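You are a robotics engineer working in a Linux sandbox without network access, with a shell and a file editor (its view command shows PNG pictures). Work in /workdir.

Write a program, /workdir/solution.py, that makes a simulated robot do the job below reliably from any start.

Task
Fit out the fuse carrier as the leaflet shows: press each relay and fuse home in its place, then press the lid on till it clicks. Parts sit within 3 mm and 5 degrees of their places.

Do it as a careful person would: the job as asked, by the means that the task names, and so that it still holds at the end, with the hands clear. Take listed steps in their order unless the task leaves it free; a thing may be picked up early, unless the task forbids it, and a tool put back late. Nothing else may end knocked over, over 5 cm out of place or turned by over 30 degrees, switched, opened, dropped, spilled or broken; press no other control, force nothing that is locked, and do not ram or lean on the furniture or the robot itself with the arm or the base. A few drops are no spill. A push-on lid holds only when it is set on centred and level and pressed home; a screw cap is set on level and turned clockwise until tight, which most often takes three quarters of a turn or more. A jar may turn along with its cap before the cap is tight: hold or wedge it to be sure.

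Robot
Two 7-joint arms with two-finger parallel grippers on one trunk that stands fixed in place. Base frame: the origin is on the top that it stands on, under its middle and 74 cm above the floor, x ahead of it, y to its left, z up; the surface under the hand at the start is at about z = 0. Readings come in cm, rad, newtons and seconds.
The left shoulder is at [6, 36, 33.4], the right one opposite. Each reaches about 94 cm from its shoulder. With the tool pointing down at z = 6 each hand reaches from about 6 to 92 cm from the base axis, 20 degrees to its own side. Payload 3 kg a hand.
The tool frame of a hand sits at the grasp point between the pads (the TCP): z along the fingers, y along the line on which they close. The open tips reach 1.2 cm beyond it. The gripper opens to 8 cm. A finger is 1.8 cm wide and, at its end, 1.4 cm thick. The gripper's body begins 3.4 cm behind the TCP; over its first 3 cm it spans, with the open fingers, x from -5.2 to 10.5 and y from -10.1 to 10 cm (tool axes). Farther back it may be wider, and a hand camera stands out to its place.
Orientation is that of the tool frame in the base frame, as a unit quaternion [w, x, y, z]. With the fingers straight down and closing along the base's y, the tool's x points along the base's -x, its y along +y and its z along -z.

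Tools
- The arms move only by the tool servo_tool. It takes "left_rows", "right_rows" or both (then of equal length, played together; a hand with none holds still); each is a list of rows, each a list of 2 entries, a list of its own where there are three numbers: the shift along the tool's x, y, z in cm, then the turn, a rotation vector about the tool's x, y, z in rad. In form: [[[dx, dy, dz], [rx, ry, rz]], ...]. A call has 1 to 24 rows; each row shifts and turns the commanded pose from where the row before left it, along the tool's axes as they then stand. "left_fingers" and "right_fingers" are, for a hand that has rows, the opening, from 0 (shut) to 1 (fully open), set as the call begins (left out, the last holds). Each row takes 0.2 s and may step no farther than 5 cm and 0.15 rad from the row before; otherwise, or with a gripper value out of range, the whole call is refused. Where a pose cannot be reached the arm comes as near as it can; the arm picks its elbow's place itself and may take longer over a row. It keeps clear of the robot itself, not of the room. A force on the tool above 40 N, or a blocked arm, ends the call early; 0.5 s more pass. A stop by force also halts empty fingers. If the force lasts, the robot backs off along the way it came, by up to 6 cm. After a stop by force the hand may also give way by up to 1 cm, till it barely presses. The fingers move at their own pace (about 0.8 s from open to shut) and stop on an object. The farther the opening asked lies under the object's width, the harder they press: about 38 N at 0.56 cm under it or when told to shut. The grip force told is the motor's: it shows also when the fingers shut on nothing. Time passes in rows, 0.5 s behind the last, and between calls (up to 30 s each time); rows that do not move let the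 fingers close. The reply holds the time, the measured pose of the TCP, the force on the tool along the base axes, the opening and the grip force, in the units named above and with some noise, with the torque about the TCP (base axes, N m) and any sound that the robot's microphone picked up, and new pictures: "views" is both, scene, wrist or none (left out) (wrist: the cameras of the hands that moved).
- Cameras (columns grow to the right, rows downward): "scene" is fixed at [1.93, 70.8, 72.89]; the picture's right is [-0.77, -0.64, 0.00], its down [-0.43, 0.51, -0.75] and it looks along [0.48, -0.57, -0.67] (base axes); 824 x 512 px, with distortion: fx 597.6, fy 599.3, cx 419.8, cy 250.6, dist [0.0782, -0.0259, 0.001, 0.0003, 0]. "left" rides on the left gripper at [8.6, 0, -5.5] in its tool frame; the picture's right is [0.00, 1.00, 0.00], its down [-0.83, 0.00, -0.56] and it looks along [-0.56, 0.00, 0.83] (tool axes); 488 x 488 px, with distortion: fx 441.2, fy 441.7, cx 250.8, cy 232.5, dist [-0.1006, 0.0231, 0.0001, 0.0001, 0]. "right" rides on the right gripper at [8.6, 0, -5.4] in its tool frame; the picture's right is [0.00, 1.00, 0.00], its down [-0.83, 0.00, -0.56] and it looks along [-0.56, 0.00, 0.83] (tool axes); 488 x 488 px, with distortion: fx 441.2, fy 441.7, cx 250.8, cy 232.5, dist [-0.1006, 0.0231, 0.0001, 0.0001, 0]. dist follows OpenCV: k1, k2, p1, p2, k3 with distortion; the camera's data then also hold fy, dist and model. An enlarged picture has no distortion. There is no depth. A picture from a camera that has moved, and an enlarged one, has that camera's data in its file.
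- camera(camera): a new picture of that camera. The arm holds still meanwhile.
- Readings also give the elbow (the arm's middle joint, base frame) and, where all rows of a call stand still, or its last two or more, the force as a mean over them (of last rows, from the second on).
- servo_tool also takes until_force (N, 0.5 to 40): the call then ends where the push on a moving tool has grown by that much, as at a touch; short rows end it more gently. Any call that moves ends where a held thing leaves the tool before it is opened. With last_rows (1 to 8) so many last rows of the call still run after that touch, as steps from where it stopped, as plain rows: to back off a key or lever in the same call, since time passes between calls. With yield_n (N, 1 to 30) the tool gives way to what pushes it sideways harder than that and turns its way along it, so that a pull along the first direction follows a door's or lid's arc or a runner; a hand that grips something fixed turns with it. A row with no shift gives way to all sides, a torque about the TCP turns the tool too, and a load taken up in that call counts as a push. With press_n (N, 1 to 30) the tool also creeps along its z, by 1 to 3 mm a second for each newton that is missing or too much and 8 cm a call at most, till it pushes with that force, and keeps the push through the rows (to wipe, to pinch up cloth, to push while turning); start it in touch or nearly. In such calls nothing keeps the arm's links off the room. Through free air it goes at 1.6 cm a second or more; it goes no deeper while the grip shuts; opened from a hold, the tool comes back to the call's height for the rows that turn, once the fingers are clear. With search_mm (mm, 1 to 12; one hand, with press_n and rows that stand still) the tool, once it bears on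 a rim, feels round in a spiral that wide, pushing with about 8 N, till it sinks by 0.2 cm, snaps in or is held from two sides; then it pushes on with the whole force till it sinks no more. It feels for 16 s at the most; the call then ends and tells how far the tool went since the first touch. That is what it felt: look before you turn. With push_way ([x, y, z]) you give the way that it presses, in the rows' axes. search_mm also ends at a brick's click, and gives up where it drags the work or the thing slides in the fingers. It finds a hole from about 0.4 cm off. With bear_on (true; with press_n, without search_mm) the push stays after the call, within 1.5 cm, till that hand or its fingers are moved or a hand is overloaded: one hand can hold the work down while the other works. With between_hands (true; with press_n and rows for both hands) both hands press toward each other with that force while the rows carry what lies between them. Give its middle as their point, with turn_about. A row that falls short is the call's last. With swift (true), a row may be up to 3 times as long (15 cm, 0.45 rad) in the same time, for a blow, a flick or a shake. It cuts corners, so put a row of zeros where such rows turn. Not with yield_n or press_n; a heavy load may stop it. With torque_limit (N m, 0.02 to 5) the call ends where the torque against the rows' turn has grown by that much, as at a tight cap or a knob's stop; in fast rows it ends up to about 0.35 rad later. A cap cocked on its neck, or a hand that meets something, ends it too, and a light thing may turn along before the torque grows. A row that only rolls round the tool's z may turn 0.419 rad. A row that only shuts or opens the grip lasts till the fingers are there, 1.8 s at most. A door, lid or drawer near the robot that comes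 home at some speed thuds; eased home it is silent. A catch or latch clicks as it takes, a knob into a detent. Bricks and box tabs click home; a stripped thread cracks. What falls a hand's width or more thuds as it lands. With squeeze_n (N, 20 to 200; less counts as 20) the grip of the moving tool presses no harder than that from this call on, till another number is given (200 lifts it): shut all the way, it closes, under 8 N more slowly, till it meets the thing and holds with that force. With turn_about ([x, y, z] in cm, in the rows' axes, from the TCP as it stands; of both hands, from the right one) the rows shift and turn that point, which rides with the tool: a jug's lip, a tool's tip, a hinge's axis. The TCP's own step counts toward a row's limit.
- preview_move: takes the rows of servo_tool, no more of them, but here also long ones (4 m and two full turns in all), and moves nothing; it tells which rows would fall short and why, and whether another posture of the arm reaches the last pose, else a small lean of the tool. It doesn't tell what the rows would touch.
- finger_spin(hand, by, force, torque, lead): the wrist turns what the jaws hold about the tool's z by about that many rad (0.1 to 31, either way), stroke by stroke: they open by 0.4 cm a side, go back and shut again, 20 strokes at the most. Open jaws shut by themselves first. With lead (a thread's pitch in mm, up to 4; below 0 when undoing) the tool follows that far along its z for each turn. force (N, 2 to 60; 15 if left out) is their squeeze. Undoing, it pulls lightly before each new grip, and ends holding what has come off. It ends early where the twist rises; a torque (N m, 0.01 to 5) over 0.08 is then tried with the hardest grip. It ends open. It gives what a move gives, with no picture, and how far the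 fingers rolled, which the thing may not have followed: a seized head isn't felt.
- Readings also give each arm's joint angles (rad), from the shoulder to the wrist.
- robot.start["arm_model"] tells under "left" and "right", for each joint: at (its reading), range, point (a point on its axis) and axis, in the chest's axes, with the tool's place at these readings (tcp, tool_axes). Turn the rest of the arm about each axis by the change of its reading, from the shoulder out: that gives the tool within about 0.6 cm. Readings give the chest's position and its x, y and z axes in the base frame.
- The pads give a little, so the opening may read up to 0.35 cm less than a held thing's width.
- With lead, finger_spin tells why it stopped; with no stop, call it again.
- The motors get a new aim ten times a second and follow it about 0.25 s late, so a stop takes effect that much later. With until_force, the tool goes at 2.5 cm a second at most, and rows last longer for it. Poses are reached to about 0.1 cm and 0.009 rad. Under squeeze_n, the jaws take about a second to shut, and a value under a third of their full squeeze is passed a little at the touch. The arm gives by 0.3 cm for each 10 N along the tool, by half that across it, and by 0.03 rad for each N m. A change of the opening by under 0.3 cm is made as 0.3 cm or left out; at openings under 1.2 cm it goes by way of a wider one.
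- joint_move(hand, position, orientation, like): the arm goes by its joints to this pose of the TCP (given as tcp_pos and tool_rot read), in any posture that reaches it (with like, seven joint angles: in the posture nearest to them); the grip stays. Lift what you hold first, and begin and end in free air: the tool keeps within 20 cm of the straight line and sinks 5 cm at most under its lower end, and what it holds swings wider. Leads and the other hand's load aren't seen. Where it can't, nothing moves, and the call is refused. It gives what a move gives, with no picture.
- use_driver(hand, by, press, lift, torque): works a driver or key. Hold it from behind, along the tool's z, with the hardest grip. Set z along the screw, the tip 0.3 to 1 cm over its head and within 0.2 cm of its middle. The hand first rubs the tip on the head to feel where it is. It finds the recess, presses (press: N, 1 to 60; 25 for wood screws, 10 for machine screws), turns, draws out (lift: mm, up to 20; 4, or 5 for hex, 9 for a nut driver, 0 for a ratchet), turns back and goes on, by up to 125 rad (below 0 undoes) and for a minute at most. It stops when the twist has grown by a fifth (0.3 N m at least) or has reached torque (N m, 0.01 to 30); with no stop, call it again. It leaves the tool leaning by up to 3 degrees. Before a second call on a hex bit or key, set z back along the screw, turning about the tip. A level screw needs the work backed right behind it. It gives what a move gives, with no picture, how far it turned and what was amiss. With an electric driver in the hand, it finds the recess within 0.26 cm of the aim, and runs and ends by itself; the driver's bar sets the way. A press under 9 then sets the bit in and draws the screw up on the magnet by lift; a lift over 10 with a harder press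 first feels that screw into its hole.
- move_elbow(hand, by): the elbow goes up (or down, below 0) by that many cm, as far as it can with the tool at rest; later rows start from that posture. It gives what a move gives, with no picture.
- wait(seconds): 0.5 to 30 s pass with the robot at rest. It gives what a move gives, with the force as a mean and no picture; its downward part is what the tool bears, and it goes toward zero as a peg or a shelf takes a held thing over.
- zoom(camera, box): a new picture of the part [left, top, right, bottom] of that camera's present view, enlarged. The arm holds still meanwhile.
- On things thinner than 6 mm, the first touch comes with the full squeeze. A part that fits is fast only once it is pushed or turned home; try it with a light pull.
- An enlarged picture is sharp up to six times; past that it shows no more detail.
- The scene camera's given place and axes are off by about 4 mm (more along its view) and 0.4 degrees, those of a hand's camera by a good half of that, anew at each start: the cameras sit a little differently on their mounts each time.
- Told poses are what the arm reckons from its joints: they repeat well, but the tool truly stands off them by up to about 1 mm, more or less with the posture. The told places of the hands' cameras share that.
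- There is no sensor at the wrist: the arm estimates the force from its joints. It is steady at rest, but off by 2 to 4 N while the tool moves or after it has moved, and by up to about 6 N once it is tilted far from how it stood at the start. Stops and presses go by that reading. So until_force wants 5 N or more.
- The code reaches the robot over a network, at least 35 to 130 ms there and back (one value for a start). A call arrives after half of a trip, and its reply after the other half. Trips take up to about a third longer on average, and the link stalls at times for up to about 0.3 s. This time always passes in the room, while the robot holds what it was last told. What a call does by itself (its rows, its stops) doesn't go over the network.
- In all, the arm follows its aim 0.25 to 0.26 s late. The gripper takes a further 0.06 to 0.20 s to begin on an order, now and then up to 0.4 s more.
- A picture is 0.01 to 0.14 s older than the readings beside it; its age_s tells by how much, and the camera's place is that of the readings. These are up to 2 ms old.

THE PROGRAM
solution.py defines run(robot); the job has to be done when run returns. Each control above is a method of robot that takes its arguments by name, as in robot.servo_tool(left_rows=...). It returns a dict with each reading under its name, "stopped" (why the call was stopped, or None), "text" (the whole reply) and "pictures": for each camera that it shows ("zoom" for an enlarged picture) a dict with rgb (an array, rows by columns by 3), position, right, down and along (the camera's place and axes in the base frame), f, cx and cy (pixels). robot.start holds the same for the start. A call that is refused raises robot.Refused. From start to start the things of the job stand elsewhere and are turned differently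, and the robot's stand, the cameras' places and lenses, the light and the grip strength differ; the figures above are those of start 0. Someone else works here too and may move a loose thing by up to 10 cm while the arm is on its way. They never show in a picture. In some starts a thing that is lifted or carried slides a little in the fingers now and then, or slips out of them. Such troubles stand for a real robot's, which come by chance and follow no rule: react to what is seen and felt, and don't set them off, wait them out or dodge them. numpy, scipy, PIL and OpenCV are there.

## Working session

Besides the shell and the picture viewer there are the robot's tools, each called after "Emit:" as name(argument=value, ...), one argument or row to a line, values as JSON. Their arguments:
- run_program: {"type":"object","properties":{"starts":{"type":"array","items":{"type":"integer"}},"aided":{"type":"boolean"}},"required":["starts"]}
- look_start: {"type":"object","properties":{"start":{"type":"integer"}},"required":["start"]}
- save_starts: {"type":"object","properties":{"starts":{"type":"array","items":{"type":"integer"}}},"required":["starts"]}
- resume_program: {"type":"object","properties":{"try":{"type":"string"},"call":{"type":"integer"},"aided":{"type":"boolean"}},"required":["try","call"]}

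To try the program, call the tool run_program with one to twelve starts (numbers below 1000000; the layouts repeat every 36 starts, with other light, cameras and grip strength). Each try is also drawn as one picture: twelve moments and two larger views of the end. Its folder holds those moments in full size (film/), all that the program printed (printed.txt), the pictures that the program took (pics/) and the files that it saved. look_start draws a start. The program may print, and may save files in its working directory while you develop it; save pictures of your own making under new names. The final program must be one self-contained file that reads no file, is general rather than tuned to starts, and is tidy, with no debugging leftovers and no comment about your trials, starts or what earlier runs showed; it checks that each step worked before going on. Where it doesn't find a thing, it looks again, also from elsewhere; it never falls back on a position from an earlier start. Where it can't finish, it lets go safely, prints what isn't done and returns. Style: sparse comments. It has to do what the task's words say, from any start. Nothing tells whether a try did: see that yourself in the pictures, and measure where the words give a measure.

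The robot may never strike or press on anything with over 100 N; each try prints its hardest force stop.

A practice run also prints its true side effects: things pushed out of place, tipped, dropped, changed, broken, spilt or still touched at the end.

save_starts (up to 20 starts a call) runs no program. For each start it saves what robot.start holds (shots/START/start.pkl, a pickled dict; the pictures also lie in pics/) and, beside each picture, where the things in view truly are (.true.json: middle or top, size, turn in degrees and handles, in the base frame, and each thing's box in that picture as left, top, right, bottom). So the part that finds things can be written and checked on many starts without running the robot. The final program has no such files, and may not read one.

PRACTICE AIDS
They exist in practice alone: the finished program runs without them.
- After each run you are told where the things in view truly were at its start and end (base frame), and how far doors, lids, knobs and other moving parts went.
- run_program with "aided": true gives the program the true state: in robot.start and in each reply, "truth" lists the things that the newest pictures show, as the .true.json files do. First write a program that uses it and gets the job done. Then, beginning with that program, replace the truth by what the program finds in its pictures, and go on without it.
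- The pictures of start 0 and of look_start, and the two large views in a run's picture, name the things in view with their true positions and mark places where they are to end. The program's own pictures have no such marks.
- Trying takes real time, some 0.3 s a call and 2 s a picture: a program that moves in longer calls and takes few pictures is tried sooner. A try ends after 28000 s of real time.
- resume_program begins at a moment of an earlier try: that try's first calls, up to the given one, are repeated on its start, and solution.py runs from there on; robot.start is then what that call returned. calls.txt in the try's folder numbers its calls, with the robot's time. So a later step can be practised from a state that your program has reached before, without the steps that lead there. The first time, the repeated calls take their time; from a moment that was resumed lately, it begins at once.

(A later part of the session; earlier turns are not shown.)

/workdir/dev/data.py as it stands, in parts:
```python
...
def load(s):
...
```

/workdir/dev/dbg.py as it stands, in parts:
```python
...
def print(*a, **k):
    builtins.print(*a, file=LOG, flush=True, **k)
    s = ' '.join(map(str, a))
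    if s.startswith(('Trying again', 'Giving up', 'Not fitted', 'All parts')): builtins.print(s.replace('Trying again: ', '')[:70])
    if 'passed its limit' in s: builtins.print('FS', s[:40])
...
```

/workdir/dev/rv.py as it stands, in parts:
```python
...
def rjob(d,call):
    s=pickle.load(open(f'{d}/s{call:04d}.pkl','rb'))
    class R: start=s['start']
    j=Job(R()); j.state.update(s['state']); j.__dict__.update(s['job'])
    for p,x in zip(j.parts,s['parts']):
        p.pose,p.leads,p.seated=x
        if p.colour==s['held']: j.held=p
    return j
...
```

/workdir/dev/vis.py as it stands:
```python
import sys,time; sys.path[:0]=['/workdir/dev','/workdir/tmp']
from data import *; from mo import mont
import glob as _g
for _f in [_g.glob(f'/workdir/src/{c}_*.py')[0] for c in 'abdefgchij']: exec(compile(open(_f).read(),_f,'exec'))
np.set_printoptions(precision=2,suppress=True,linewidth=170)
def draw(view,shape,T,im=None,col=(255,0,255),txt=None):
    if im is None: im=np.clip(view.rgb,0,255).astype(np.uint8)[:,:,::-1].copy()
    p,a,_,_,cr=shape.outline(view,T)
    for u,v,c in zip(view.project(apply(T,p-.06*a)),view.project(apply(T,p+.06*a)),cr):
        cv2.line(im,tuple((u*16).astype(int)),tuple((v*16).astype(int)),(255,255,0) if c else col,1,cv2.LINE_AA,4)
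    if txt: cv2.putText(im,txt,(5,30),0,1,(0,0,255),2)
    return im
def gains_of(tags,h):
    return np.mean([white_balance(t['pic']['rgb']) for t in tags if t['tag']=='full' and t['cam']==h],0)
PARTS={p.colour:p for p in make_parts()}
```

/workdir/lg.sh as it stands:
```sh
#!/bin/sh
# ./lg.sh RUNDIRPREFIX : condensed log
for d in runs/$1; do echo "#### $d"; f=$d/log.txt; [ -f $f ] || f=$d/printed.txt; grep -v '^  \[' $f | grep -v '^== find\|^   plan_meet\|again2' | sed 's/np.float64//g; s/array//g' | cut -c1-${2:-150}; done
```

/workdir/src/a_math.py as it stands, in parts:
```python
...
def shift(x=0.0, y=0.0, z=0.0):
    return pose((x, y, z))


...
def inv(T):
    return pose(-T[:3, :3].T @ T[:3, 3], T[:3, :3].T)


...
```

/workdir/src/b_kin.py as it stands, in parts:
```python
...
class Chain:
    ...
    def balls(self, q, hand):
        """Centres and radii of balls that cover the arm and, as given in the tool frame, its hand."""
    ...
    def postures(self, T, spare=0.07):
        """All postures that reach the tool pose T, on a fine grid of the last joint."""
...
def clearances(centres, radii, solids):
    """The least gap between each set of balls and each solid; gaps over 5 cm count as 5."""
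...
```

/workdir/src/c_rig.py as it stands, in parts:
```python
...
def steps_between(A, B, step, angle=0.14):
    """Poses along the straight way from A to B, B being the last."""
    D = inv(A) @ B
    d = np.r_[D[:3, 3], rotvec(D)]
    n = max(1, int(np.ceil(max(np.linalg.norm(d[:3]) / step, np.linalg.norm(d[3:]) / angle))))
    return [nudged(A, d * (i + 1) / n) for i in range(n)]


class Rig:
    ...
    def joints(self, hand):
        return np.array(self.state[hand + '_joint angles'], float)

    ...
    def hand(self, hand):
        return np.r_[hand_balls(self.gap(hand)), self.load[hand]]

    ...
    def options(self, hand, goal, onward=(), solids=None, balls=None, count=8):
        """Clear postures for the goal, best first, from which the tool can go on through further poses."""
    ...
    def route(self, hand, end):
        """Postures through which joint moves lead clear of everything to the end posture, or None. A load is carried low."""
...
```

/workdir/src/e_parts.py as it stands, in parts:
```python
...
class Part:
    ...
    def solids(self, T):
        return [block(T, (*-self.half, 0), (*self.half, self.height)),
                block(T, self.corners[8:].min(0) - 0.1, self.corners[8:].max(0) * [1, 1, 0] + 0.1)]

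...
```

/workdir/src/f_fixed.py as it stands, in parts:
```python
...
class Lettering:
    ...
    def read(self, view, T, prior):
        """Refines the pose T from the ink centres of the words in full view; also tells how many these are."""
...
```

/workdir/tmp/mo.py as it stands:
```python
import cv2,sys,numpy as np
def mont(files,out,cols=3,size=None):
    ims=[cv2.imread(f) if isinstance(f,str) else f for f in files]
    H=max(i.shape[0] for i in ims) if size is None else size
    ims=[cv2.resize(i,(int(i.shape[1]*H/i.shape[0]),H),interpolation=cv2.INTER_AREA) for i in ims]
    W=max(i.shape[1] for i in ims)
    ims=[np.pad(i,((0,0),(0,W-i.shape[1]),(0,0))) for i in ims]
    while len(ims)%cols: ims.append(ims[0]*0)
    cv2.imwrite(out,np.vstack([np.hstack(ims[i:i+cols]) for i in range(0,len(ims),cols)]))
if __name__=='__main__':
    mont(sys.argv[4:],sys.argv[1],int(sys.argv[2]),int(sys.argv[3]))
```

```bash
cd /workdir && cat src/b_kin.py | sed -n 1,153p; python - <<'E'
import pickle,glob
d=pickle.load(open(sorted(glob.glob('/workdir/runs/029_start17/s0*.pkl'))[-1],'rb'))
print([j['range'] for j in d['start']['arm_model']['left']['joints']] if 'joints' in d['start']['arm_model']['left'] else d['start']['arm_model']['left'].keys())
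print(d['state']['left_joint angles'],d['state']['right_joint angles'])
E
sed -n 174,186p runs/029_start17/log.txt | cut -c1-200; grep -h REFUSED runs/02[89]_*/log.txt | grep -v '2.15 -1.28\|-0.85  2.99' | cut -c1-140 | sort | uniq -c | sort -rn | head -60
```

```text
# ---------------------------------------------------------------- arm kinematics

UPPER_ARM = np.array([8.25, 0, 31.6])
FOREARM = np.array([-8.25, 0, 38.4])
WRIST_TO_TCP = np.array([-8.8, 0, 20.7])
TIP = 1.21


def about(axis, angles):
    """Rotation matrices about the y or the z axis."""
    R = np.zeros(np.shape(angles) + (3, 3))
    i, j, k = (2, 0, 1) if axis == 'y' else (0, 1, 2)
    R[..., i, i] = R[..., j, j] = np.cos(angles)
    R[..., j, i] = np.sin(angles)
    R[..., i, j] = -R[..., j, i]
    R[..., k, k] = 1
    return R


def hand_balls(gap):
    """The gripper as balls (x, y, z, radius with allowance) in its tool frame."""
    finger = [(0, 1.21), (0.7, 1.21), (1.4, 1.21), (1.4, 0.5), (0, 0.4), (1.4, -0.3), (1.9, -1.3), (2.4, -2.3)]
    balls = [(x, s * (gap / 2 + y), z, 0.0) for s in (-1, 1) for y, z in finger for x in (-0.9, -0.3, 0.3, 0.9)]
    balls += [(x, y, -4.2, 1.1) for x in (-1.3, 1.3) for y in np.linspace(-9.3, 9.3, 13)]
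    balls += [(0, y, z, 2.7) for y in np.linspace(-7.9, 7.9, 7) for z in (-6.2, -8.4)]
    balls += [(-4.4, y, z, 1.3) for y in (-0.6, 0.6) for z in (-5.4, -7.4)]
    balls += [(8.7, y, -5.4, 2.1) for y in (-0.4, 0.4)] + [(6.2, 0, -7.5, 1.3), (4.2, 0, -9, 1.3)]
    balls += [(0, y, -11.5, 2.7) for y in (-6.5, 6.5)] + [(0, 0, z, 5.2) for z in (-13, -17, -21, -24)]
    return np.array(balls, float)


class Chain:
    """Closed-form kinematics of one arm, for many postures at once."""

    def __init__(self, start, hand):
        model = start['arm_model'][hand]
        self.shoulder = np.add(model['point'][0], start['chest position'])
        self.low, self.high = np.array(model['range'], float).T
        self.sign = np.where(np.arange(7) % 2, 1.0, np.sign(model['axis'][0][2]))

    def links(self, q):
        """The rotation of each link, the elbow, the wrist and the tool pose."""
        angles = np.asarray(q, float).reshape(-1, 7) * self.sign
        R = list(itertools.accumulate((about('zy'[i % 2], angles[:, i]) for i in range(7)), np.matmul))
        elbow = self.shoulder + R[2] @ UPPER_ARM
        wrist = elbow + R[3] @ FOREARM
        T = np.tile(np.eye(4), (len(angles), 1, 1))
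        T[:, :3, :3], T[:, :3, 3] = R[6], wrist + R[5] @ WRIST_TO_TCP
        return R, elbow, wrist, T

    def tool(self, q):
        return self.links(q)[3]

    def balls(self, q, hand):
        """Centres and radii of balls that cover the arm and, as given in the tool frame, its hand."""
        R, elbow, wrist, T = self.links(q)
        sets = [(R[2], self.shoulder[None], [(0, 0, 23, 7), (8.25, 5, 31.6, 7), (8.25, -5, 31.6, 7)]),
                (R[4], wrist, [(0, 0, -30, 7), (0, 0, -23, 7), (0, 5.5, -16, 5), (0, -5.5, -16, 5),
                               (0, 7.5, -8, 5), (0, -7.5, -8, 5), (0, 7.5, 0, 6), (0, -7.5, 0, 6)]),
                (R[5], wrist, [(0, 0, 0, 6.5), (-4.4, 0, 0, 6)]),
                (R[6], T[:, :3, 3], hand)]
        centres = [np.asarray(b)[:, :3] @ turned.swapaxes(1, 2) + origin[:, None] for turned, origin, b in sets]
        return np.concatenate(centres, 1), np.concatenate([np.asarray(b)[:, 3] for _, _, b in sets])

    def strain(self, q):
        """Small for postures that are far from the joints' ends and keep the elbow up."""
        u = (2 * q - self.low - self.high) / (self.high - self.low)
        return (u ** 8 * [1, 1, 1, 0.7, 1.5, 1, 1]).sum(-1) + q ** 2 @ [0.03, 0, 0.2, 0, 0.12, 0, 0]

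    def postures(self, T, spare=0.07):
        """All postures that reach the tool pose T, on a fine grid of the last joint."""
        q7 = np.arange(self.low[6] + spare, self.high[6] - spare, 0.02) * self.sign[6]
        R6 = T[:3, :3] @ about('z', -q7)
        v6 = np.einsum('nji,nj->ni', R6, self.shoulder - T[:3, 3] + R6 @ WRIST_TO_TCP)
        a, b = np.linalg.norm(UPPER_ARM), np.linalg.norm(FOREARM)
        found = []
        with np.errstate(invalid='ignore'):
            q4 = (np.arccos(((v6 ** 2).sum(1) - a * a - b * b) / (2 * a * b))
                  + np.arcsin(UPPER_ARM[0] / a) - np.arcsin(FOREARM[0] / b))
            v4 = -(about('y', -q4) @ UPPER_ARM + FOREARM)
            swing = np.arccos(v4[:, 2] / np.hypot(v6[:, 0], v6[:, 2]))
            for q6 in (side * swing - np.arctan2(v6[:, 0], v6[:, 2]) for side in (1, -1)):
                u = np.einsum('nij,nj->ni', about('y', q6), v6) * np.sign(v4[:, :1])
                q5 = -np.arctan2(u[:, 1], u[:, 0])
                R3 = R6 @ about('y', -q6) @ about('z', -q5) @ about('y', -q4)
                for s in (1, -1):
                    q1 = np.arctan2(s * R3[:, 1, 2], s * R3[:, 0, 2])
                    q3 = np.arctan2(s * R3[:, 2, 1], -s * R3[:, 2, 0])
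                    found.append(np.c_[q1, s * np.arccos(R3[:, 2, 2]), q3, q4, q5, q6, q7])
            q = (np.concatenate(found) * self.sign - self.low) % (2 * np.pi) + self.low
            return q[((q > self.low + spare) & (q < self.high - spare)).all(1)]

    def follow(self, poses, q):
        """Postures that lead on from q through the poses, or None where the arm would have to flip."""
        track = []
        for T in poses:
            options = self.postures(T, 0.05)
            if not len(options):
                return None
            jump = np.abs(options - q) @ [0.4, 1, 0.4, 1, 0.7, 1, 0.7]
            best = np.argmin(jump + 0.3 * self.strain(options))
            if jump[best] > 1.0:
                return None
            q = options[best]
            track.append(q)
        return np.array(track)


# ---------------------------------------------------------------- obstacles

def block(T, low, high, radius=0.0):
    """A box between two corners in the frame T, grown by a radius."""
    low, high = np.asarray(low, float), np.asarray(high, float)
    return inv(T @ pose((low + high) / 2)), np.abs(high - low) / 2, radius


def hand_solids(T, gap):
    """The gripper as boxes: finger ends, finger stems, body, the box on its back, camera, stalk and wrist."""
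    half = gap / 2
    return ([block(T, (-0.9, s * half, -0.55), (0.9, s * (half + 1.4), 1.21)) for s in (-1, 1)]
            + [block(T, (-1.05, s * (half + 0.75), -3.4), (1.05, s * (half + 2.4), -0.55)) for s in (-1, 1)]
            + [block(T, (-1.6, -9.3, -12), (1.6, 9.3, -4.3), 0.9), block(T, (-5.2, -1.4, -8.2), (0, 1.4, -4.6)),
               block(T, (7.2, -1.7, -7.0), (10.2, 1.7, -3.7), 0.3), block(T, (0, -0.8, -9.8), (7.5, 0.8, -6.3)),
               block(T, (0, 0, -24), (0, 0, -13), 5.2)])


def distance(points, solid):
    T, half, radius = solid
    d = np.abs(apply(T, points)) - half
    return np.sqrt(np.maximum(d, 0) ** 2 @ np.ones(3)) + np.minimum(largest(d), 0) - radius


def clearances(centres, radii, solids):
    """The least gap between each set of balls and each solid; gaps over 5 cm count as 5."""
    gaps = np.full((len(centres), len(solids)), 5.0)
    middle = centres.mean(0)
    reach = np.linalg.norm(centres - middle, axis=2).max(0) + radii + 5
    for i, solid in enumerate(solids):
        close = distance(middle, solid) < reach
        if close.any():
            gaps[:, i] = np.minimum((distance(centres[:, close], solid) - radii[close]).min(1), 5)
    return gaps


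def clearance(centres, radii, solids):
    return clearances(centres, radii, solids).min(1, initial=5.0)


def hand_clearance(poses, balls, solids):
    poses = np.asarray(poses)
    return clearance(moved(poses.reshape(-1, 4, 4), balls[:, :3]), balls[:, 3], solids).reshape(poses.shape[:-2])

dict_keys(['at', 'range', 'point', 'axis', 'slides', 'tcp', 'tool_axes'])
[0.358, 0.009, 0.461, 2.758, -0.012, 0.393, 0.84] [-2.007, 0.003, 1.108, 2.0, -0.003, 1.7, 0.005]
-- call 202
== find grey HORN relay
   REFUSED joint_move it found no way there; nothing moved [ 2.15 -1.28 -1.06  2.96 -0.84  1.76  0.42]
  [255] jo l  [25.24, 13.48, 24.47] F [0.3, 1.0, -1.2] g 3.13  
   REFUSED joint_move it found no way there; nothing moved [ 2.15 -1.28 -1.06  2.96 -0.84  1.76  0.42]
  [257] jo l  [20.45, 16.96, 24.92] F [-0.5, 0.4, -0.8] g 3.13  
   REFUSED joint_move it found no way there; nothing moved [ 2.15 -1.28 -1.06  2.96 -0.84  1.76  0.42]
   REFUSED joint_move it found no way there; nothing moved [ 1.88 -1.1  -0.83  2.94 -0.71  1.57  0.45]
  [259] se l {'until': 15.0} [17.82, 18.53, 23.39] F [1.3, 1.8, -0.6] g 3.13  
   REFUSED joint_move it found no way there; nothing moved [ 2.15 -1.28 -1.06  2.96 -0.84  1.76  0.42]
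   REFUSED joint_move it found no way there; nothing moved [ 1.91 -1.11 -0.84  2.97 -0.7   1.6   0.35]
  [260] se l {'until': 15.0} [16.6, 19.38, 22.76] F [0.7, 1.5, -0.5] g 3.13  
   REFUSED joint_move it found no way there; nothing moved [ 2.15 -1.28 -1.06  2.96 -0.84  1.76  0.42]
    522    REFUSED joint_move it found no way there; nothing moved [ 1.93 -1.12 -0.83  2.99 -0.69  1.62  0.25]
    146    REFUSED joint_move it found no way there; nothing moved [ 1.94 -1.12 -0.83  2.99 -0.69  1.62  0.25]
     74    REFUSED joint_move it found no way there; nothing moved [ 1.93 -1.13 -0.83  2.99 -0.69  1.62  0.25]
     69    REFUSED joint_move it found no way there; nothing moved [ 1.94 -1.12 -0.84  2.99 -0.69  1.62  0.25]
     31    REFUSED joint_move it found no way there; nothing moved [ 1.94 -1.12 -0.83  2.99 -0.69  1.63  0.25]
     23    REFUSED joint_move it found no way there; nothing moved [ 1.93 -1.12 -0.83  2.99 -0.69  1.62  0.24]
     20    REFUSED joint_move it found no way there; nothing moved [ 1.94 -1.13 -0.83  2.99 -0.69  1.62  0.25]
     15    REFUSED joint_move it found no way there; nothing moved [ 1.94 -1.12 -0.84  2.99 -0.69  1.63  0.25]
      9    REFUSED joint_move it found no way there; nothing moved [ 1.93 -1.13 -0.84  2.99 -0.69  1.62  0.25]
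      8    REFUSED joint_move it found no way there; nothing moved [ 1.93 -1.13 -0.83  2.99 -0.69  1.63  0.25]
      8    REFUSED joint_move it found no way there; nothing moved [ 1.93 -1.12 -0.83  2.99 -0.69  1.63  0.25]
      7    REFUSED joint_move it found no way there; nothing moved [ 1.94 -1.13 -0.84  2.99 -0.69  1.63  0.25]
      7    REFUSED joint_move it found no way there; nothing moved [ 1.93 -1.12 -0.83  2.99 -0.68  1.62  0.25]
      7    REFUSED joint_move it found no way there; nothing moved [ 1.83 -0.44 -1.6   2.92 -2.1   0.37  0.88]
      5    REFUSED joint_move it found no way there; nothing moved [ 1.93 -1.12 -0.84  2.99 -0.69  1.62  0.25]
      4    REFUSED joint_move it found no way there; nothing moved [ 1.94 -1.13 -0.84  2.99 -0.69  1.62  0.25]
      4    REFUSED joint_move it found no way there; nothing moved [ 1.93 -1.13 -0.83  2.99 -0.69  1.62  0.24]
      3    REFUSED joint_move it found no way there; nothing moved [-1.01  0.45  1.88  2.88  2.17 -0.48 -2.4 ]
      3    REFUSED joint_move it found no way there; nothing moved [ 1.93 -1.13 -0.84  2.99 -0.69  1.63  0.25]
      3    REFUSED joint_move it found no way there; nothing moved [ 1.24  1.21 -0.1   0.78  0.09  1.11  0.1 ]
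      3    REFUSED joint_move it found no way there; nothing moved [ 1.15  0.93  0.1   1.13 -0.09  1.08 -1.68]
      2    REFUSED joint_move it found no way there; nothing moved [-0.03 -0.07  1.02  2.92 -0.82  0.13 -1.45]
      2    REFUSED joint_move it found no way there; nothing moved [ 1.94 -1.13 -0.83  2.99 -0.69  1.63  0.25]
      2    REFUSED joint_move it found no way there; nothing moved [ 1.24  0.91 -0.1   1.18  0.06  1.    0.08]
      2    REFUSED joint_move it found no way there; nothing moved [ 0.08 -0.27  0.99  2.73 -0.92 -0.22 -1.84]
      1    REFUSED joint_move it found no way there; nothing moved [-1.23  0.24  1.44  2.73 -0.05  1.3  -0.58]
      1    REFUSED joint_move it found no way there; nothing moved [-1.21 -0.04  1.1   2.85  1.35  0.17 -2.5 ]
      1    REFUSED joint_move it found no way there; nothing moved [-1.06  1.09  1.42  2.8   1.72  1.11 -0.12]
      1    REFUSED joint_move it found no way there; nothing moved [-0.98  0.75  1.44  2.74 -1.27 -0.04  0.  ]
      1    REFUSED joint_move it found no way there; nothing moved [-0.88 -0.6   0.44  2.89  0.48  0.86 -1.88]
      1    REFUSED joint_move it found no way there; nothing moved [-0.83  0.04  1.04  2.64 -1.22  0.41 -0.51]
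      1    REFUSED joint_move it found no way there; nothing moved [-0.73  0.5   1.35  2.69 -1.13  0.42 -2.17]
      1    REFUSED joint_move it found no way there; nothing moved [-0.35  1.    1.29  2.96 -0.73  1.17  1.  ]
      1    REFUSED joint_move it found no way there; nothing moved [-0.29 -0.25  0.62  2.74 -1.43 -0.05  0.02]
      1    REFUSED joint_move it found no way there; nothing moved [-0.05 -0.05  1.11  2.7   0.23  0.88 -1.96]
      1    REFUSED joint_move it found no way there; nothing moved [ 1.94 -1.13 -0.84  2.99 -0.7   1.62  0.26]
      1    REFUSED joint_move it found no way there; nothing moved [ 1.94 -1.13 -0.84  2.99 -0.69  1.62  0.24]
      1    REFUSED joint_move it found no way there; nothing moved [ 1.94 -1.12 -0.85  2.98 -0.7   1.62  0.28]
      1    REFUSED joint_move it found no way there; nothing moved [ 1.94 -1.12 -0.84  2.99 -0.7   1.62  0.26]
      1    REFUSED joint_move it found no way there; nothing moved [ 1.94 -1.12 -0.84  2.99 -0.69  1.63  0.24]
      1    REFUSED joint_move it found no way there; nothing moved [ 1.94 -1.12 -0.83  2.99 -0.69  1.63  0.24]
      1    REFUSED joint_move it found no way there; nothing moved [ 1.94 -1.12 -0.83  2.99 -0.68  1.62  0.25]
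      1    REFUSED joint_move it found no way there; nothing moved [ 1.93 -1.12 -0.84  2.98 -0.7   1.62  0.31]
      1    REFUSED joint_move it found no way there; nothing moved [ 1.93 -1.12 -0.83  2.99 -0.68  1.62  0.24]
      1    REFUSED joint_move it found no way there; nothing moved [ 1.91 -1.11 -0.84  2.97 -0.7   1.6   0.35]
      1    REFUSED joint_move it found no way there; nothing moved [ 1.88 -1.1  -0.83  2.94 -0.71  1.57  0.45]
      1    REFUSED joint_move it found no way there; nothing moved [ 1.65 -0.3  -1.39  2.88 -2.14  0.25  1.04]
      1    REFUSED joint_move it found no way there; nothing moved [ 1.61 -0.3  -1.36  2.88 -2.07  0.25  1.  ]
      1    REFUSED joint_move it found no way there; nothing moved [ 1.57 -0.46 -1.36  2.89 -1.81  0.45  0.87]
      1    REFUSED joint_move it found no way there; nothing moved [ 1.57 -0.33 -1.33  2.89 -1.95  0.29  0.94]
      1    REFUSED joint_move it found no way there; nothing moved [ 1.54  0.06 -0.59  2.49  2.14  0.57 -1.74]
      1    REFUSED joint_move it found no way there; nothing moved [ 1.27 -0.07 -0.15  2.84 -0.51 -0.34  0.6 ]
      1    REFUSED joint_move it found no way there; nothing moved [ 1.09 -0.1   0.1   2.8   1.31  0.11 -0.9 ]
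      1    REFUSED joint_move it found no way there; nothing moved [ 0.89 -0.    0.07  2.76 -0.03  0.12 -0.23]
      1    REFUSED joint_move it found no way there; nothing moved [ 0.88  0.03 -1.55  2.48  1.25  1.34 -1.03]
      1    REFUSED joint_move it found no way there; nothing moved [ 0.74  0.13  0.31  2.6  -0.1   0.43 -2.  ]
      1    REFUSED joint_move it found no way there; nothing moved [ 0.68 -0.29 -0.13  2.63  1.34  1.32 -2.32]
      1    REFUSED joint_move it found no way there; nothing moved [ 0.54  0.08  0.24  2.68  0.45  0.57 -1.05]
      1    REFUSED joint_move it found no way there; nothing moved [ 0.45 -0.39  0.64  2.79  1.92  0.41 -1.7 ]
      1    REFUSED joint_move it found no way there; nothing moved [ 0.42 -0.17  0.78  2.71 -1.08 -0.2  -1.23]
```

```bash
cd /workdir && ./lg.sh 029_start7 170 | cut -c1-170 | grep -v '^--' | sed -n '1,400p' | grep -n -B7 -A3 'Trying again' | cut -c1-175 | head -150
```

```text
2-== survey
3-   #9 examine yellow r0.93 [24.09  7.7   1.4 ] tilt 90 | err [-0.01  0.1  -0.  ] tilt 90
4-   #10 examine grey r0.94 [25.52  2.08  1.44] tilt 90 | err [0.02 0.08 0.04] tilt 90
5-== pick_up yellow FUEL relay
6-   plan_pick 0.7s ('right', (1.8), ([23.59,  7.77,  1.88]), 10, (4.4))
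7-   #11 again yellow r0.85 [24.06  7.61  1.32] tilt 90 | err [-0.04  0.01 -0.08] tilt 90
8-   plan_pick 0.4s ('right', (1.6), ([23.87,  7.64,  2.16]), 10, (4.4))
9:Trying again: the yellow FUEL relay has slipped out
10-   #13 examine yellow r0.90 [23.63  7.59  1.37] tilt 90 | err [ 0.03 -0.01 -0.03] tilt 90
11-   #14 examine grey r0.91 [25.51  1.98  1.41] tilt 90 | err [ 0.01 -0.02  0.01] tilt 90
12-== pick_up yellow FUEL relay
--
40-   #32 again green r0.96 [  9.8  -18.6    1.27] tilt 90 | err [-0.1  -0.   -0.13] tilt 90
41-   plan_pick 1.0s ('left', (4.9), ([  9.8 , -18.56,   2.75]), 5, (4.4))
42-   #33 again green r0.82 [  9.95 -18.75   1.26] tilt 90 | err [ 0.05 -0.15 -0.14] tilt 90
43-   plan_pick 0.4s ('left', (4.5), ([  9.82, -17.98,   2.71]), 5, (4.4))
44-   #34 held green r1.04 [  9.82 -18.03   8.29] tilt 91 | err [ 0.02 -0.13 -0.11] tilt 90 | slid [ 0.03 -0.03 -0.  ] [-1.09 -0.29  0.04]
45-== put_down green FAN relay
46-   plan_put_down 1.1s 
47:Trying again: the left arm could not travel: the left arm did not arrive (stopped (left hand): the held thing left the tool; the commanded pose is now the measured one)
48:Trying again: the green FAN relay has slipped out
49-   #37 examine green r0.72 [10.83  1.75  1.36] tilt 90 | err [ 0.03 -0.25 -0.04] tilt 90
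50-   #38 examine blue r0.88 [  6.17 -10.31   0.43] tilt 89 | err [-0.03 -0.21  0.03] tilt 87
51-== pick_up green FAN relay
52-   plan_pick 0.6s ('right', (5.3), ([10.88,  1.89,  2.65]), 40, (4.4))
53-   #39 again green r1.01 [10.73  1.92  1.31] tilt 94 | err [-0.07 -0.08 -0.09] tilt 90
54-   plan_pick 1.0s ('right', (6.0), ([10.84,  1.88,  2.37]), 22, (4.4))
55-   #40 again green r0.91 [10.74  2.1   1.21] tilt 89 | err [-0.06  0.1  -0.19] tilt 90
56-   plan_pick 1.0s ('right', (5.8), ([10.91,  2.16,  2.62]), 40, (4.4))
57-   #41 again green r0.88 [10.69  1.93  1.29] tilt 94 | err [-0.11 -0.07 -0.11] tilt 90
58-   plan_pick 0.9s ('right', (6.1), ([10.81,  1.89,  2.34]), 22, (4.4))
59:Trying again: found no steady way to the green FAN relay
60-   #43 examine green r0.97 [10.8   2.03  1.41] tilt 90 | err [-0.    0.03  0.01] tilt 90
61-== pick_up green FAN relay
62-   plan_pick 1.5s ('right', (6.4), ([11.09,  2.87,  3.59]), 15, (4.4))
--
173-   still green FAN relay [7.36] [12.08]
174-   still grey HORN relay [7.83] [10.51]
175-   still blue 60 A fuse [2.24] [4.02]
176-   still red 50 A fuse [2.9] [4.04]
177-   still orange 40 A fuse [3.18] [3.84]
178-   lid 4 [ 36.41 -44.19   4.46] [-0.23 -0.09 51.14]
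179-== press_lid
180:Trying again: the right arm could not travel: no clear way
181-== press_lid
182:Trying again: the right arm could not travel: no clear way
183-== press_lid
184:Trying again: the right arm could not travel: no clear way
185-== put_lid_back
186-== take_lid
187-   lid 6 [ 36.46 -44.32   4.37] [-0.25  0.29 51.48]
--
206-   still green FAN relay [7.72] [12.11]
207-   still grey HORN relay [8.01] [10.53]
208-   still blue 60 A fuse [2.25] [3.99]
209-   still red 50 A fuse [2.86] [4.02]
210-   still orange 40 A fuse [3.28] [3.81]
211-   lid 4 [ 36.37 -44.26   4.45] [-0.3   0.15 51.6 ]
212-== press_lid
213:Trying again: the right arm could not travel: no clear way
214-== press_lid
215:Trying again: the right arm could not travel: no clear way
216-== press_lid
217:Trying again: the right arm could not travel: no clear way
218-== put_lid_back
219-== take_lid
220-   lid 6 [ 36.39 -44.43   4.35] [-0.22  0.3  51.78]
```

```bash
cd /workdir && grep -n -A400 '== take_lid' runs/029_start7/log.txt | grep -v 'still [ygb]' | cut -c1-170 | sed -n '1,40p;95,150p'; cat dev/rv.py
```

```text
557:== take_lid
558-  [819] jo l  [26.15, 32.77, 33.58] F [1.4, -0.4, -0.8] g 1.19  
559-  [823] jo l  [32.73, 69.76, 34.33] F [1.2, -1.0, -1.0] g 1.19  
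560-  [826] jo r  [34.78, -47.19, 25.88] F [-0.4, -1.5, 1.5] g 4.3  
561-   lid 6 [ 36.55 -44.12   4.34] [ 0.05 -0.13 51.08]
562-  [828] se r {'f': 0.0} [34.77, -47.21, 25.88] F [-0.5, -1.5, 1.5] g 0.0  
563-  [830] jo r  [33.47, -34.29, 31.14] F [-0.4, -0.9, -0.2] g 0.0  
564-  [832] jo r  [19.97, -11.97, 18.23] F [-1.2, -2.6, 1.4] g 0.0  
565-   carrier right 3 [ 20.02 -11.96   4.43] [-0.16 -0.14  0.03]
570-   still red 50 A fuse [2.9] [4.04]
571-   still orange 40 A fuse [3.18] [3.84]
572-  [834] se r {'f': 0.38} [20.0, -11.99, 18.25] F [-1.0, -2.6, 1.3] g 3.01  
573-  [836] jo r  [45.15, -17.71, 43.42] F [-1.3, -1.5, 1.1] g 3.01  
574-  [838] jo r  [36.46, -44.13, 14.04] F [-1.2, -0.3, 1.1] g 3.01  
575-   lid 4 [ 36.41 -44.19   4.46] [-0.23 -0.09 51.14]
576-  [840] se r  [36.48, -44.18, 13.26] F [-1.6, -0.4, 1.5] g 3.01  
577-  [843] se r {'until': 10.0} [36.44, -44.23, 6.23] F [-2.2, -0.3, 1.0] g 3.01  
578-  [844] se r {'f': 0.0} [36.43, -44.22, 6.23] F [-2.6, -0.1, 1.5] g 1.15  
579-  [846] se r  [36.42, -44.2, 13.3] F [-1.4, 0.1, -0.3] g 1.15  
580--- call 633
581-== press_lid
582-Trying again: the right arm could not travel: no clear way
583--- call 635
584-== press_lid
585-Trying again: the right arm could not travel: no clear way
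586--- call 637
587-== press_lid
588-Trying again: the right arm could not travel: no clear way
589--- call 639
590-== put_lid_back
591-  [864] jo r  [36.44, -44.19, 13.28] F [-1.7, 0.2, -0.1] g 1.15  
592-  [867] se r {'until': 7.0} [36.42, -44.23, 6.23] F [-1.9, 0.5, 0.3] g 1.15  
593-  [868] se r {'f': 0.38} [36.43, -44.22, 6.15] F [-1.7, 0.3, 1.2] g 2.97  
594-  [869] se r  [36.4, -44.2, 13.33] F [-1.9, -0.3, 0.2] g 2.97  
595--- call 646
596:== take_lid
597-  [871] jo r  [33.03, -44.29, 25.98] F [-0.9, -0.5, 0.4] g 2.97  
598-   lid 6 [ 36.46 -44.32   4.37] [-0.25  0.29 51.48]
599-  [876] jo r  [32.74, -69.71, 34.31] F [-3.4, 0.2, 0.3] g 2.97  
600-  [877] se l {'f': 0.0} [32.77, 69.74, 34.33] F [2.1, -1.8, -1.3] g 0.0  
663-  [952] se r {'until': 7.0} [36.4, -44.32, 6.24] F [-2.3, 0.8, -0.5] g 1.15  
664-  [953] se r {'f': 0.38} [36.4, -44.32, 6.24] F [-2.4, 0.9, 0.1] g 2.97  
665-  [954] se r  [36.33, -44.25, 13.23] F [-2.1, -0.8, 1.1] g 2.97  
666--- call 711
667:== take_lid
668-  [956] jo r  [33.33, -42.63, 25.99] F [-1.1, 0.2, 0.0] g 2.97  
669-   lid 6 [ 36.39 -44.43   4.35] [-0.22  0.3  51.78]
670-  [960] jo r  [32.72, -69.78, 34.29] F [-3.2, 0.5, -0.2] g 2.97  
671-  [961] se l {'f': 0.0} [32.77, 69.75, 34.31] F [1.4, -0.7, -0.8] g 0.0  
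672-  [967] jo l  [24.47, 12.69, 39.44] F [1.9, 0.5, 0.0] g 0.0  
673-  [970] jo l  [20.08, -11.97, 18.64] F [0.4, 0.7, -0.6] g 0.0  
674-   carrier left 4 [ 19.93 -12.02   4.44] [-0.09 -0.06 -0.26]
677-   #127 seated green r0.69 [22.37 -7.46  5.18] tilt 1 | err [-0.03 -0.06 -0.02] tilt 1
680-   still red 50 A fuse [-3.71] [4.]
681-   #128 seated red r0.11 [17.17 -7.39  4.89] tilt 0 | err [-0.03  0.01 -0.01] tilt 0
682-   still orange 40 A fuse [2.81] [3.75]
683--- call 724
684-== find red 50 A fuse
685-  [974] jo l  [19.31, -8.73, 23.9] F [0.9, 0.3, -1.3] g 0.0  
686-   #130 examine red r0.92 [17.13 -7.45  4.88] tilt 0 | err [-0.07 -0.05 -0.02] tilt 0
687-== press_home red 50 A fuse
688-  [977] se l {'f': 0.0} [19.34, -8.74, 23.88] F [1.0, 0.5, -1.2] g 0.0  
689-  [978] jo l  [17.13, -7.48, 12.8] F [1.2, 0.0, -0.1] g 0.0  
690-   #131 seated red r0.99 [17.17 -7.41  4.87] tilt 0 | err [-0.03 -0.01 -0.03] tilt 0
691-  [979] se l  [17.19, -7.32, 8.89] F [0.9, 1.2, -0.3] g 0.0  
692-  [981] se l  [17.2, -7.34, 8.89] F [1.0, 1.4, -0.2] g 0.0  
693-  [983] se l  [17.13, -7.44, 8.89] F [1.3, 1.1, -0.4] g 0.0  
694-  [984] se l {'press': 27.6} [17.11, -7.43, 7.84] F [1.6, 0.4, -0.8] g 0.17 stopped in row 4 (left hand): the force on the tool passed its limit at 40 N (the readings
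695-   proud 0.04
696-  [985] se l  [17.09, -7.44, 12.83] F [2.4, 0.2, -1.2] g 0.0  
697-   #132 seated red r1.00 [17.17 -7.41  4.86] tilt 0 | err [-0.03 -0.01 -0.04] tilt 0
698--- call 741
699--- call 741
700:== take_lid
701-  [988] jo l  [35.54, 33.06, 39.5] F [0.6, 1.5, -1.0] g 0.0  
702-  [992] jo l  [32.72, 69.75, 34.31] F [1.7, -1.4, -1.0] g 0.0  
703-  [996] jo r  [34.79, -47.42, 25.83] F [-2.1, -0.4, 0.4] g 2.97  
704-   lid 6 [ 36.53 -44.27   4.38] [ 0.    0.15 51.88]
705-  [997] se r {'f': 0.0} [34.82, -47.4, 25.85] F [-1.8, -0.8, 0.4] g 0.0  
706-  [999] jo r  [33.52, -34.41, 31.09] F [-1.2, -0.4, 0.6] g 0.0  
707-  [1001] jo r  [19.93, -11.98, 18.3] F [-1.6, -1.5, 1.0] g 0.0  
708-   carrier right 3 [ 20.01 -11.94   4.43] [-0.05 -0.06  0.09]
713-   still red 50 A fuse [2.95] [4.01]
714-   still orange 40 A fuse [3.31] [3.8]
715-  [1004] se r {'f': 0.38} [19.96, -11.99, 18.32] F [-1.6, -1.3, 1.0] g 3.01  
716-  [1006] jo r  [44.56, -17.04, 43.31] F [0.0, -0.3, 0.8] g 3.01  
717-  [1008] jo r  [36.47, -44.23, 14.02] F [-1.8, -1.0, -0.2] g 3.01  
718-   lid 4 [ 36.38 -44.35   4.45] [-0.31  0.13 51.89]
719-  [1010] se r  [36.37, -44.4, 13.31] F [-1.8, 0.4, 1.1] g 3.01  
720-  [1014] se r {'until': 10.0} [36.39, -44.39, 6.27] F [-1.9, -1.0, 0.5] g 3.01  
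721-  [1015] se r {'f': 0.0} [36.38, -44.39, 6.27] F [-1.8, -1.3, 0.4] g 1.15  
722-  [1016] se r  [36.28, -44.49, 13.32] F [-1.6, 0.3, 0.4] g 1.15  
723--- call 765
724-== press_lid
725-  [1022] jo r  [30.88, -33.64, 23.21] F [-2.4, -0.7, -0.2] g 1.15  
726-  [1025] jo r  [25.49, -22.77, 23.96] F [-1.7, -1.4, 1.1] g 1.15  
exec(open('/workdir/dev/vis.py').read())
def rundir(r): return _g.glob(f'/workdir/runs/{r}*')[0]
def rview(d,n):
    m=pickle.load(open(f'{d}/v{n:03d}.pkl','rb')); pic=dict(m['pic']); pic['rgb']=cv2.imread(f'{d}/v{n:03d}.png')[:,:,::-1].copy()
    v=View(pic,m['mount'],m['gains']); v.screens=m['screens']; v.meta=m; return v
def rjob(d,call):
    s=pickle.load(open(f'{d}/s{call:04d}.pkl','rb'))
    class R: start=s['start']
    j=Job(R()); j.state.update(s['state']); j.__dict__.update(s['job'])
    for p,x in zip(j.parts,s['parts']):
        p.pose,p.leads,p.seated=x
        if p.colour==s['held']: j.held=p
    return j
def report(*a): pass
_rv=rview; _G={}
def rview(d,n):
    v=_rv(d,n); h=v.meta['hand']
    if (d,h) not in _G:
        c=sorted(_g.glob(d+'/s*.pkl'))[0]; vs=[_rv(d,i) for i in ((1,2,3) if h=='left' else (5,6,7))]
        _G[d,h]=rack_balance(vs,rjob(d,int(c[-8:-4])).carrier)
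    if _G[d,h] is not None: v.tint(_G[d,h])
    else: print('no gains',d,h)
    return v
```

```bash
cd /workdir && export OMP_NUM_THREADS=1 && cat > tmp/l1.py <<'E'
exec(open('/workdir/dev/rv.py').read())
np.set_printoptions(precision=2,suppress=True,linewidth=160)
j=rjob('/workdir/runs/029_start7',633); h=j.holder
home=j.carrier@j.lid_home; goal=home@inv(j.grasp); above=shift(z=6.5)@goal
print(goal, j.joints(h))
ch=j.chain[h]; S=j.solids(h); balls=j.hand(h)
names=['table']+['post']*3+['standL']*5+['standR']*5+[n for n,s in j.things.items() for _ in s]
names+=['other']*(len(S)-len(names))
q=ch.postures(above); print(len(q))
for qq,st in j.options(h,above,steps_between(above,goal,3),S):
    print('opt',qq,st); print(j.route(h,qq))
g=clearances(*ch.balls(q[::max(1,len(q)//8)],balls),S)
for qq,x in zip(q[::max(1,len(q)//8)],g): print(qq,[(names[i],round(x[i],2)) for i in np.argsort(x)[:3]])
x=clearances(*ch.balls(j.joints(h),balls),S)[0]; print('start',[(names[i],round(x[i],2)) for i in np.argsort(x)[:4]])
E
python tmp/l1.py; python tmp/mo.py tmp/m.png 3 488 runs/029_start7/v126.png runs/029_start7/r127_seated.jpg runs/029_start7/r128_seated.jpg
```

```text
[[  0.    -1.     0.01  20.02]
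 [ -0.96  -0.01  -0.26 -11.9 ]
 [  0.26  -0.01  -0.96   9.3 ]
 [  0.     0.     0.     1.  ]] [-0.13 -0.16 -0.18  2.83  0.09  0.72  0.3 ]
146
opt [ 0.7  -0.4   0.47  2.94  0.07  0.8  -0.52] 0.7487299757729896
None
opt [ 1.15 -0.36 -0.06  2.93 -0.2   0.81 -0.32] 0.8855853687587922
None
opt [ 0.28 -0.57  0.98  2.92  0.45  0.87 -0.8 ] 0.9864919570776576
None
opt [ 1.63 -0.42 -0.6   2.92 -0.48  0.88 -0.12] 1.1585187413971334
None
opt [ 2.07 -0.66 -1.1   2.88 -0.82  1.08  0.14] 1.574491356301391
None
opt [-0.84  1.15  1.79  2.83 -1.13  1.48  0.38] 1.7744014328542996
None
[-2.79  0.52 -2.25  2.93  0.37  0.85 -0.74] [('yellow FUEL relay', np.float64(2.5)), ('grey HORN relay', np.float64(2.51)), ('green FAN relay', np.float64(2.53))]
[-1.52  0.42  2.54  2.92 -0.48  0.88 -0.12] [('yellow FUEL relay', np.float64(2.5)), ('grey HORN relay', np.float64(2.51)), ('green FAN relay', np.float64(2.53))]
[-0.96  0.82  1.92  2.86 -0.95  1.21  0.24] [('yellow FUEL relay', np.float64(2.5)), ('grey HORN relay', np.float64(2.51)), ('green FAN relay', np.float64(2.53))]
[-0.09 -1.39  1.45  2.83  1.14  1.49 -1.32] [('post', np.float64(-1.67)), ('yellow FUEL relay', np.float64(2.5)), ('grey HORN relay', np.float64(2.51))]
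[ 0.13 -0.72  1.18  2.9   0.66  0.97 -0.96] [('yellow FUEL relay', np.float64(2.5)), ('grey HORN relay', np.float64(2.51)), ('green FAN relay', np.float64(2.53))]
[ 0.55 -0.43  0.64  2.94  0.18  0.81 -0.6 ] [('yellow FUEL relay', np.float64(2.5)), ('grey HORN relay', np.float64(2.51)), ('green FAN relay', np.float64(2.53))]
[ 1.35 -0.37 -0.28  2.93 -0.31  0.83 -0.24] [('yellow FUEL relay', np.float64(2.5)), ('grey HORN relay', np.float64(2.51)), ('green FAN relay', np.float64(2.53))]
[ 2.04 -0.64 -1.07  2.88 -0.79  1.05  0.12] [('yellow FUEL relay', np.float64(2.5)), ('grey HORN relay', np.float64(2.51)), ('green FAN relay', np.float64(2.53))]
[ 2.38 -1.49 -1.41  2.81 -1.28  1.79  0.48] [('yellow FUEL relay', np.float64(2.5)), ('grey HORN relay', np.float64(2.51)), ('green FAN relay', np.float64(2.53))]
start [('standR', np.float64(5.0)), ('table', np.float64(5.0)), ('post', np.float64(5.0)), ('post', np.float64(5.0))]
```

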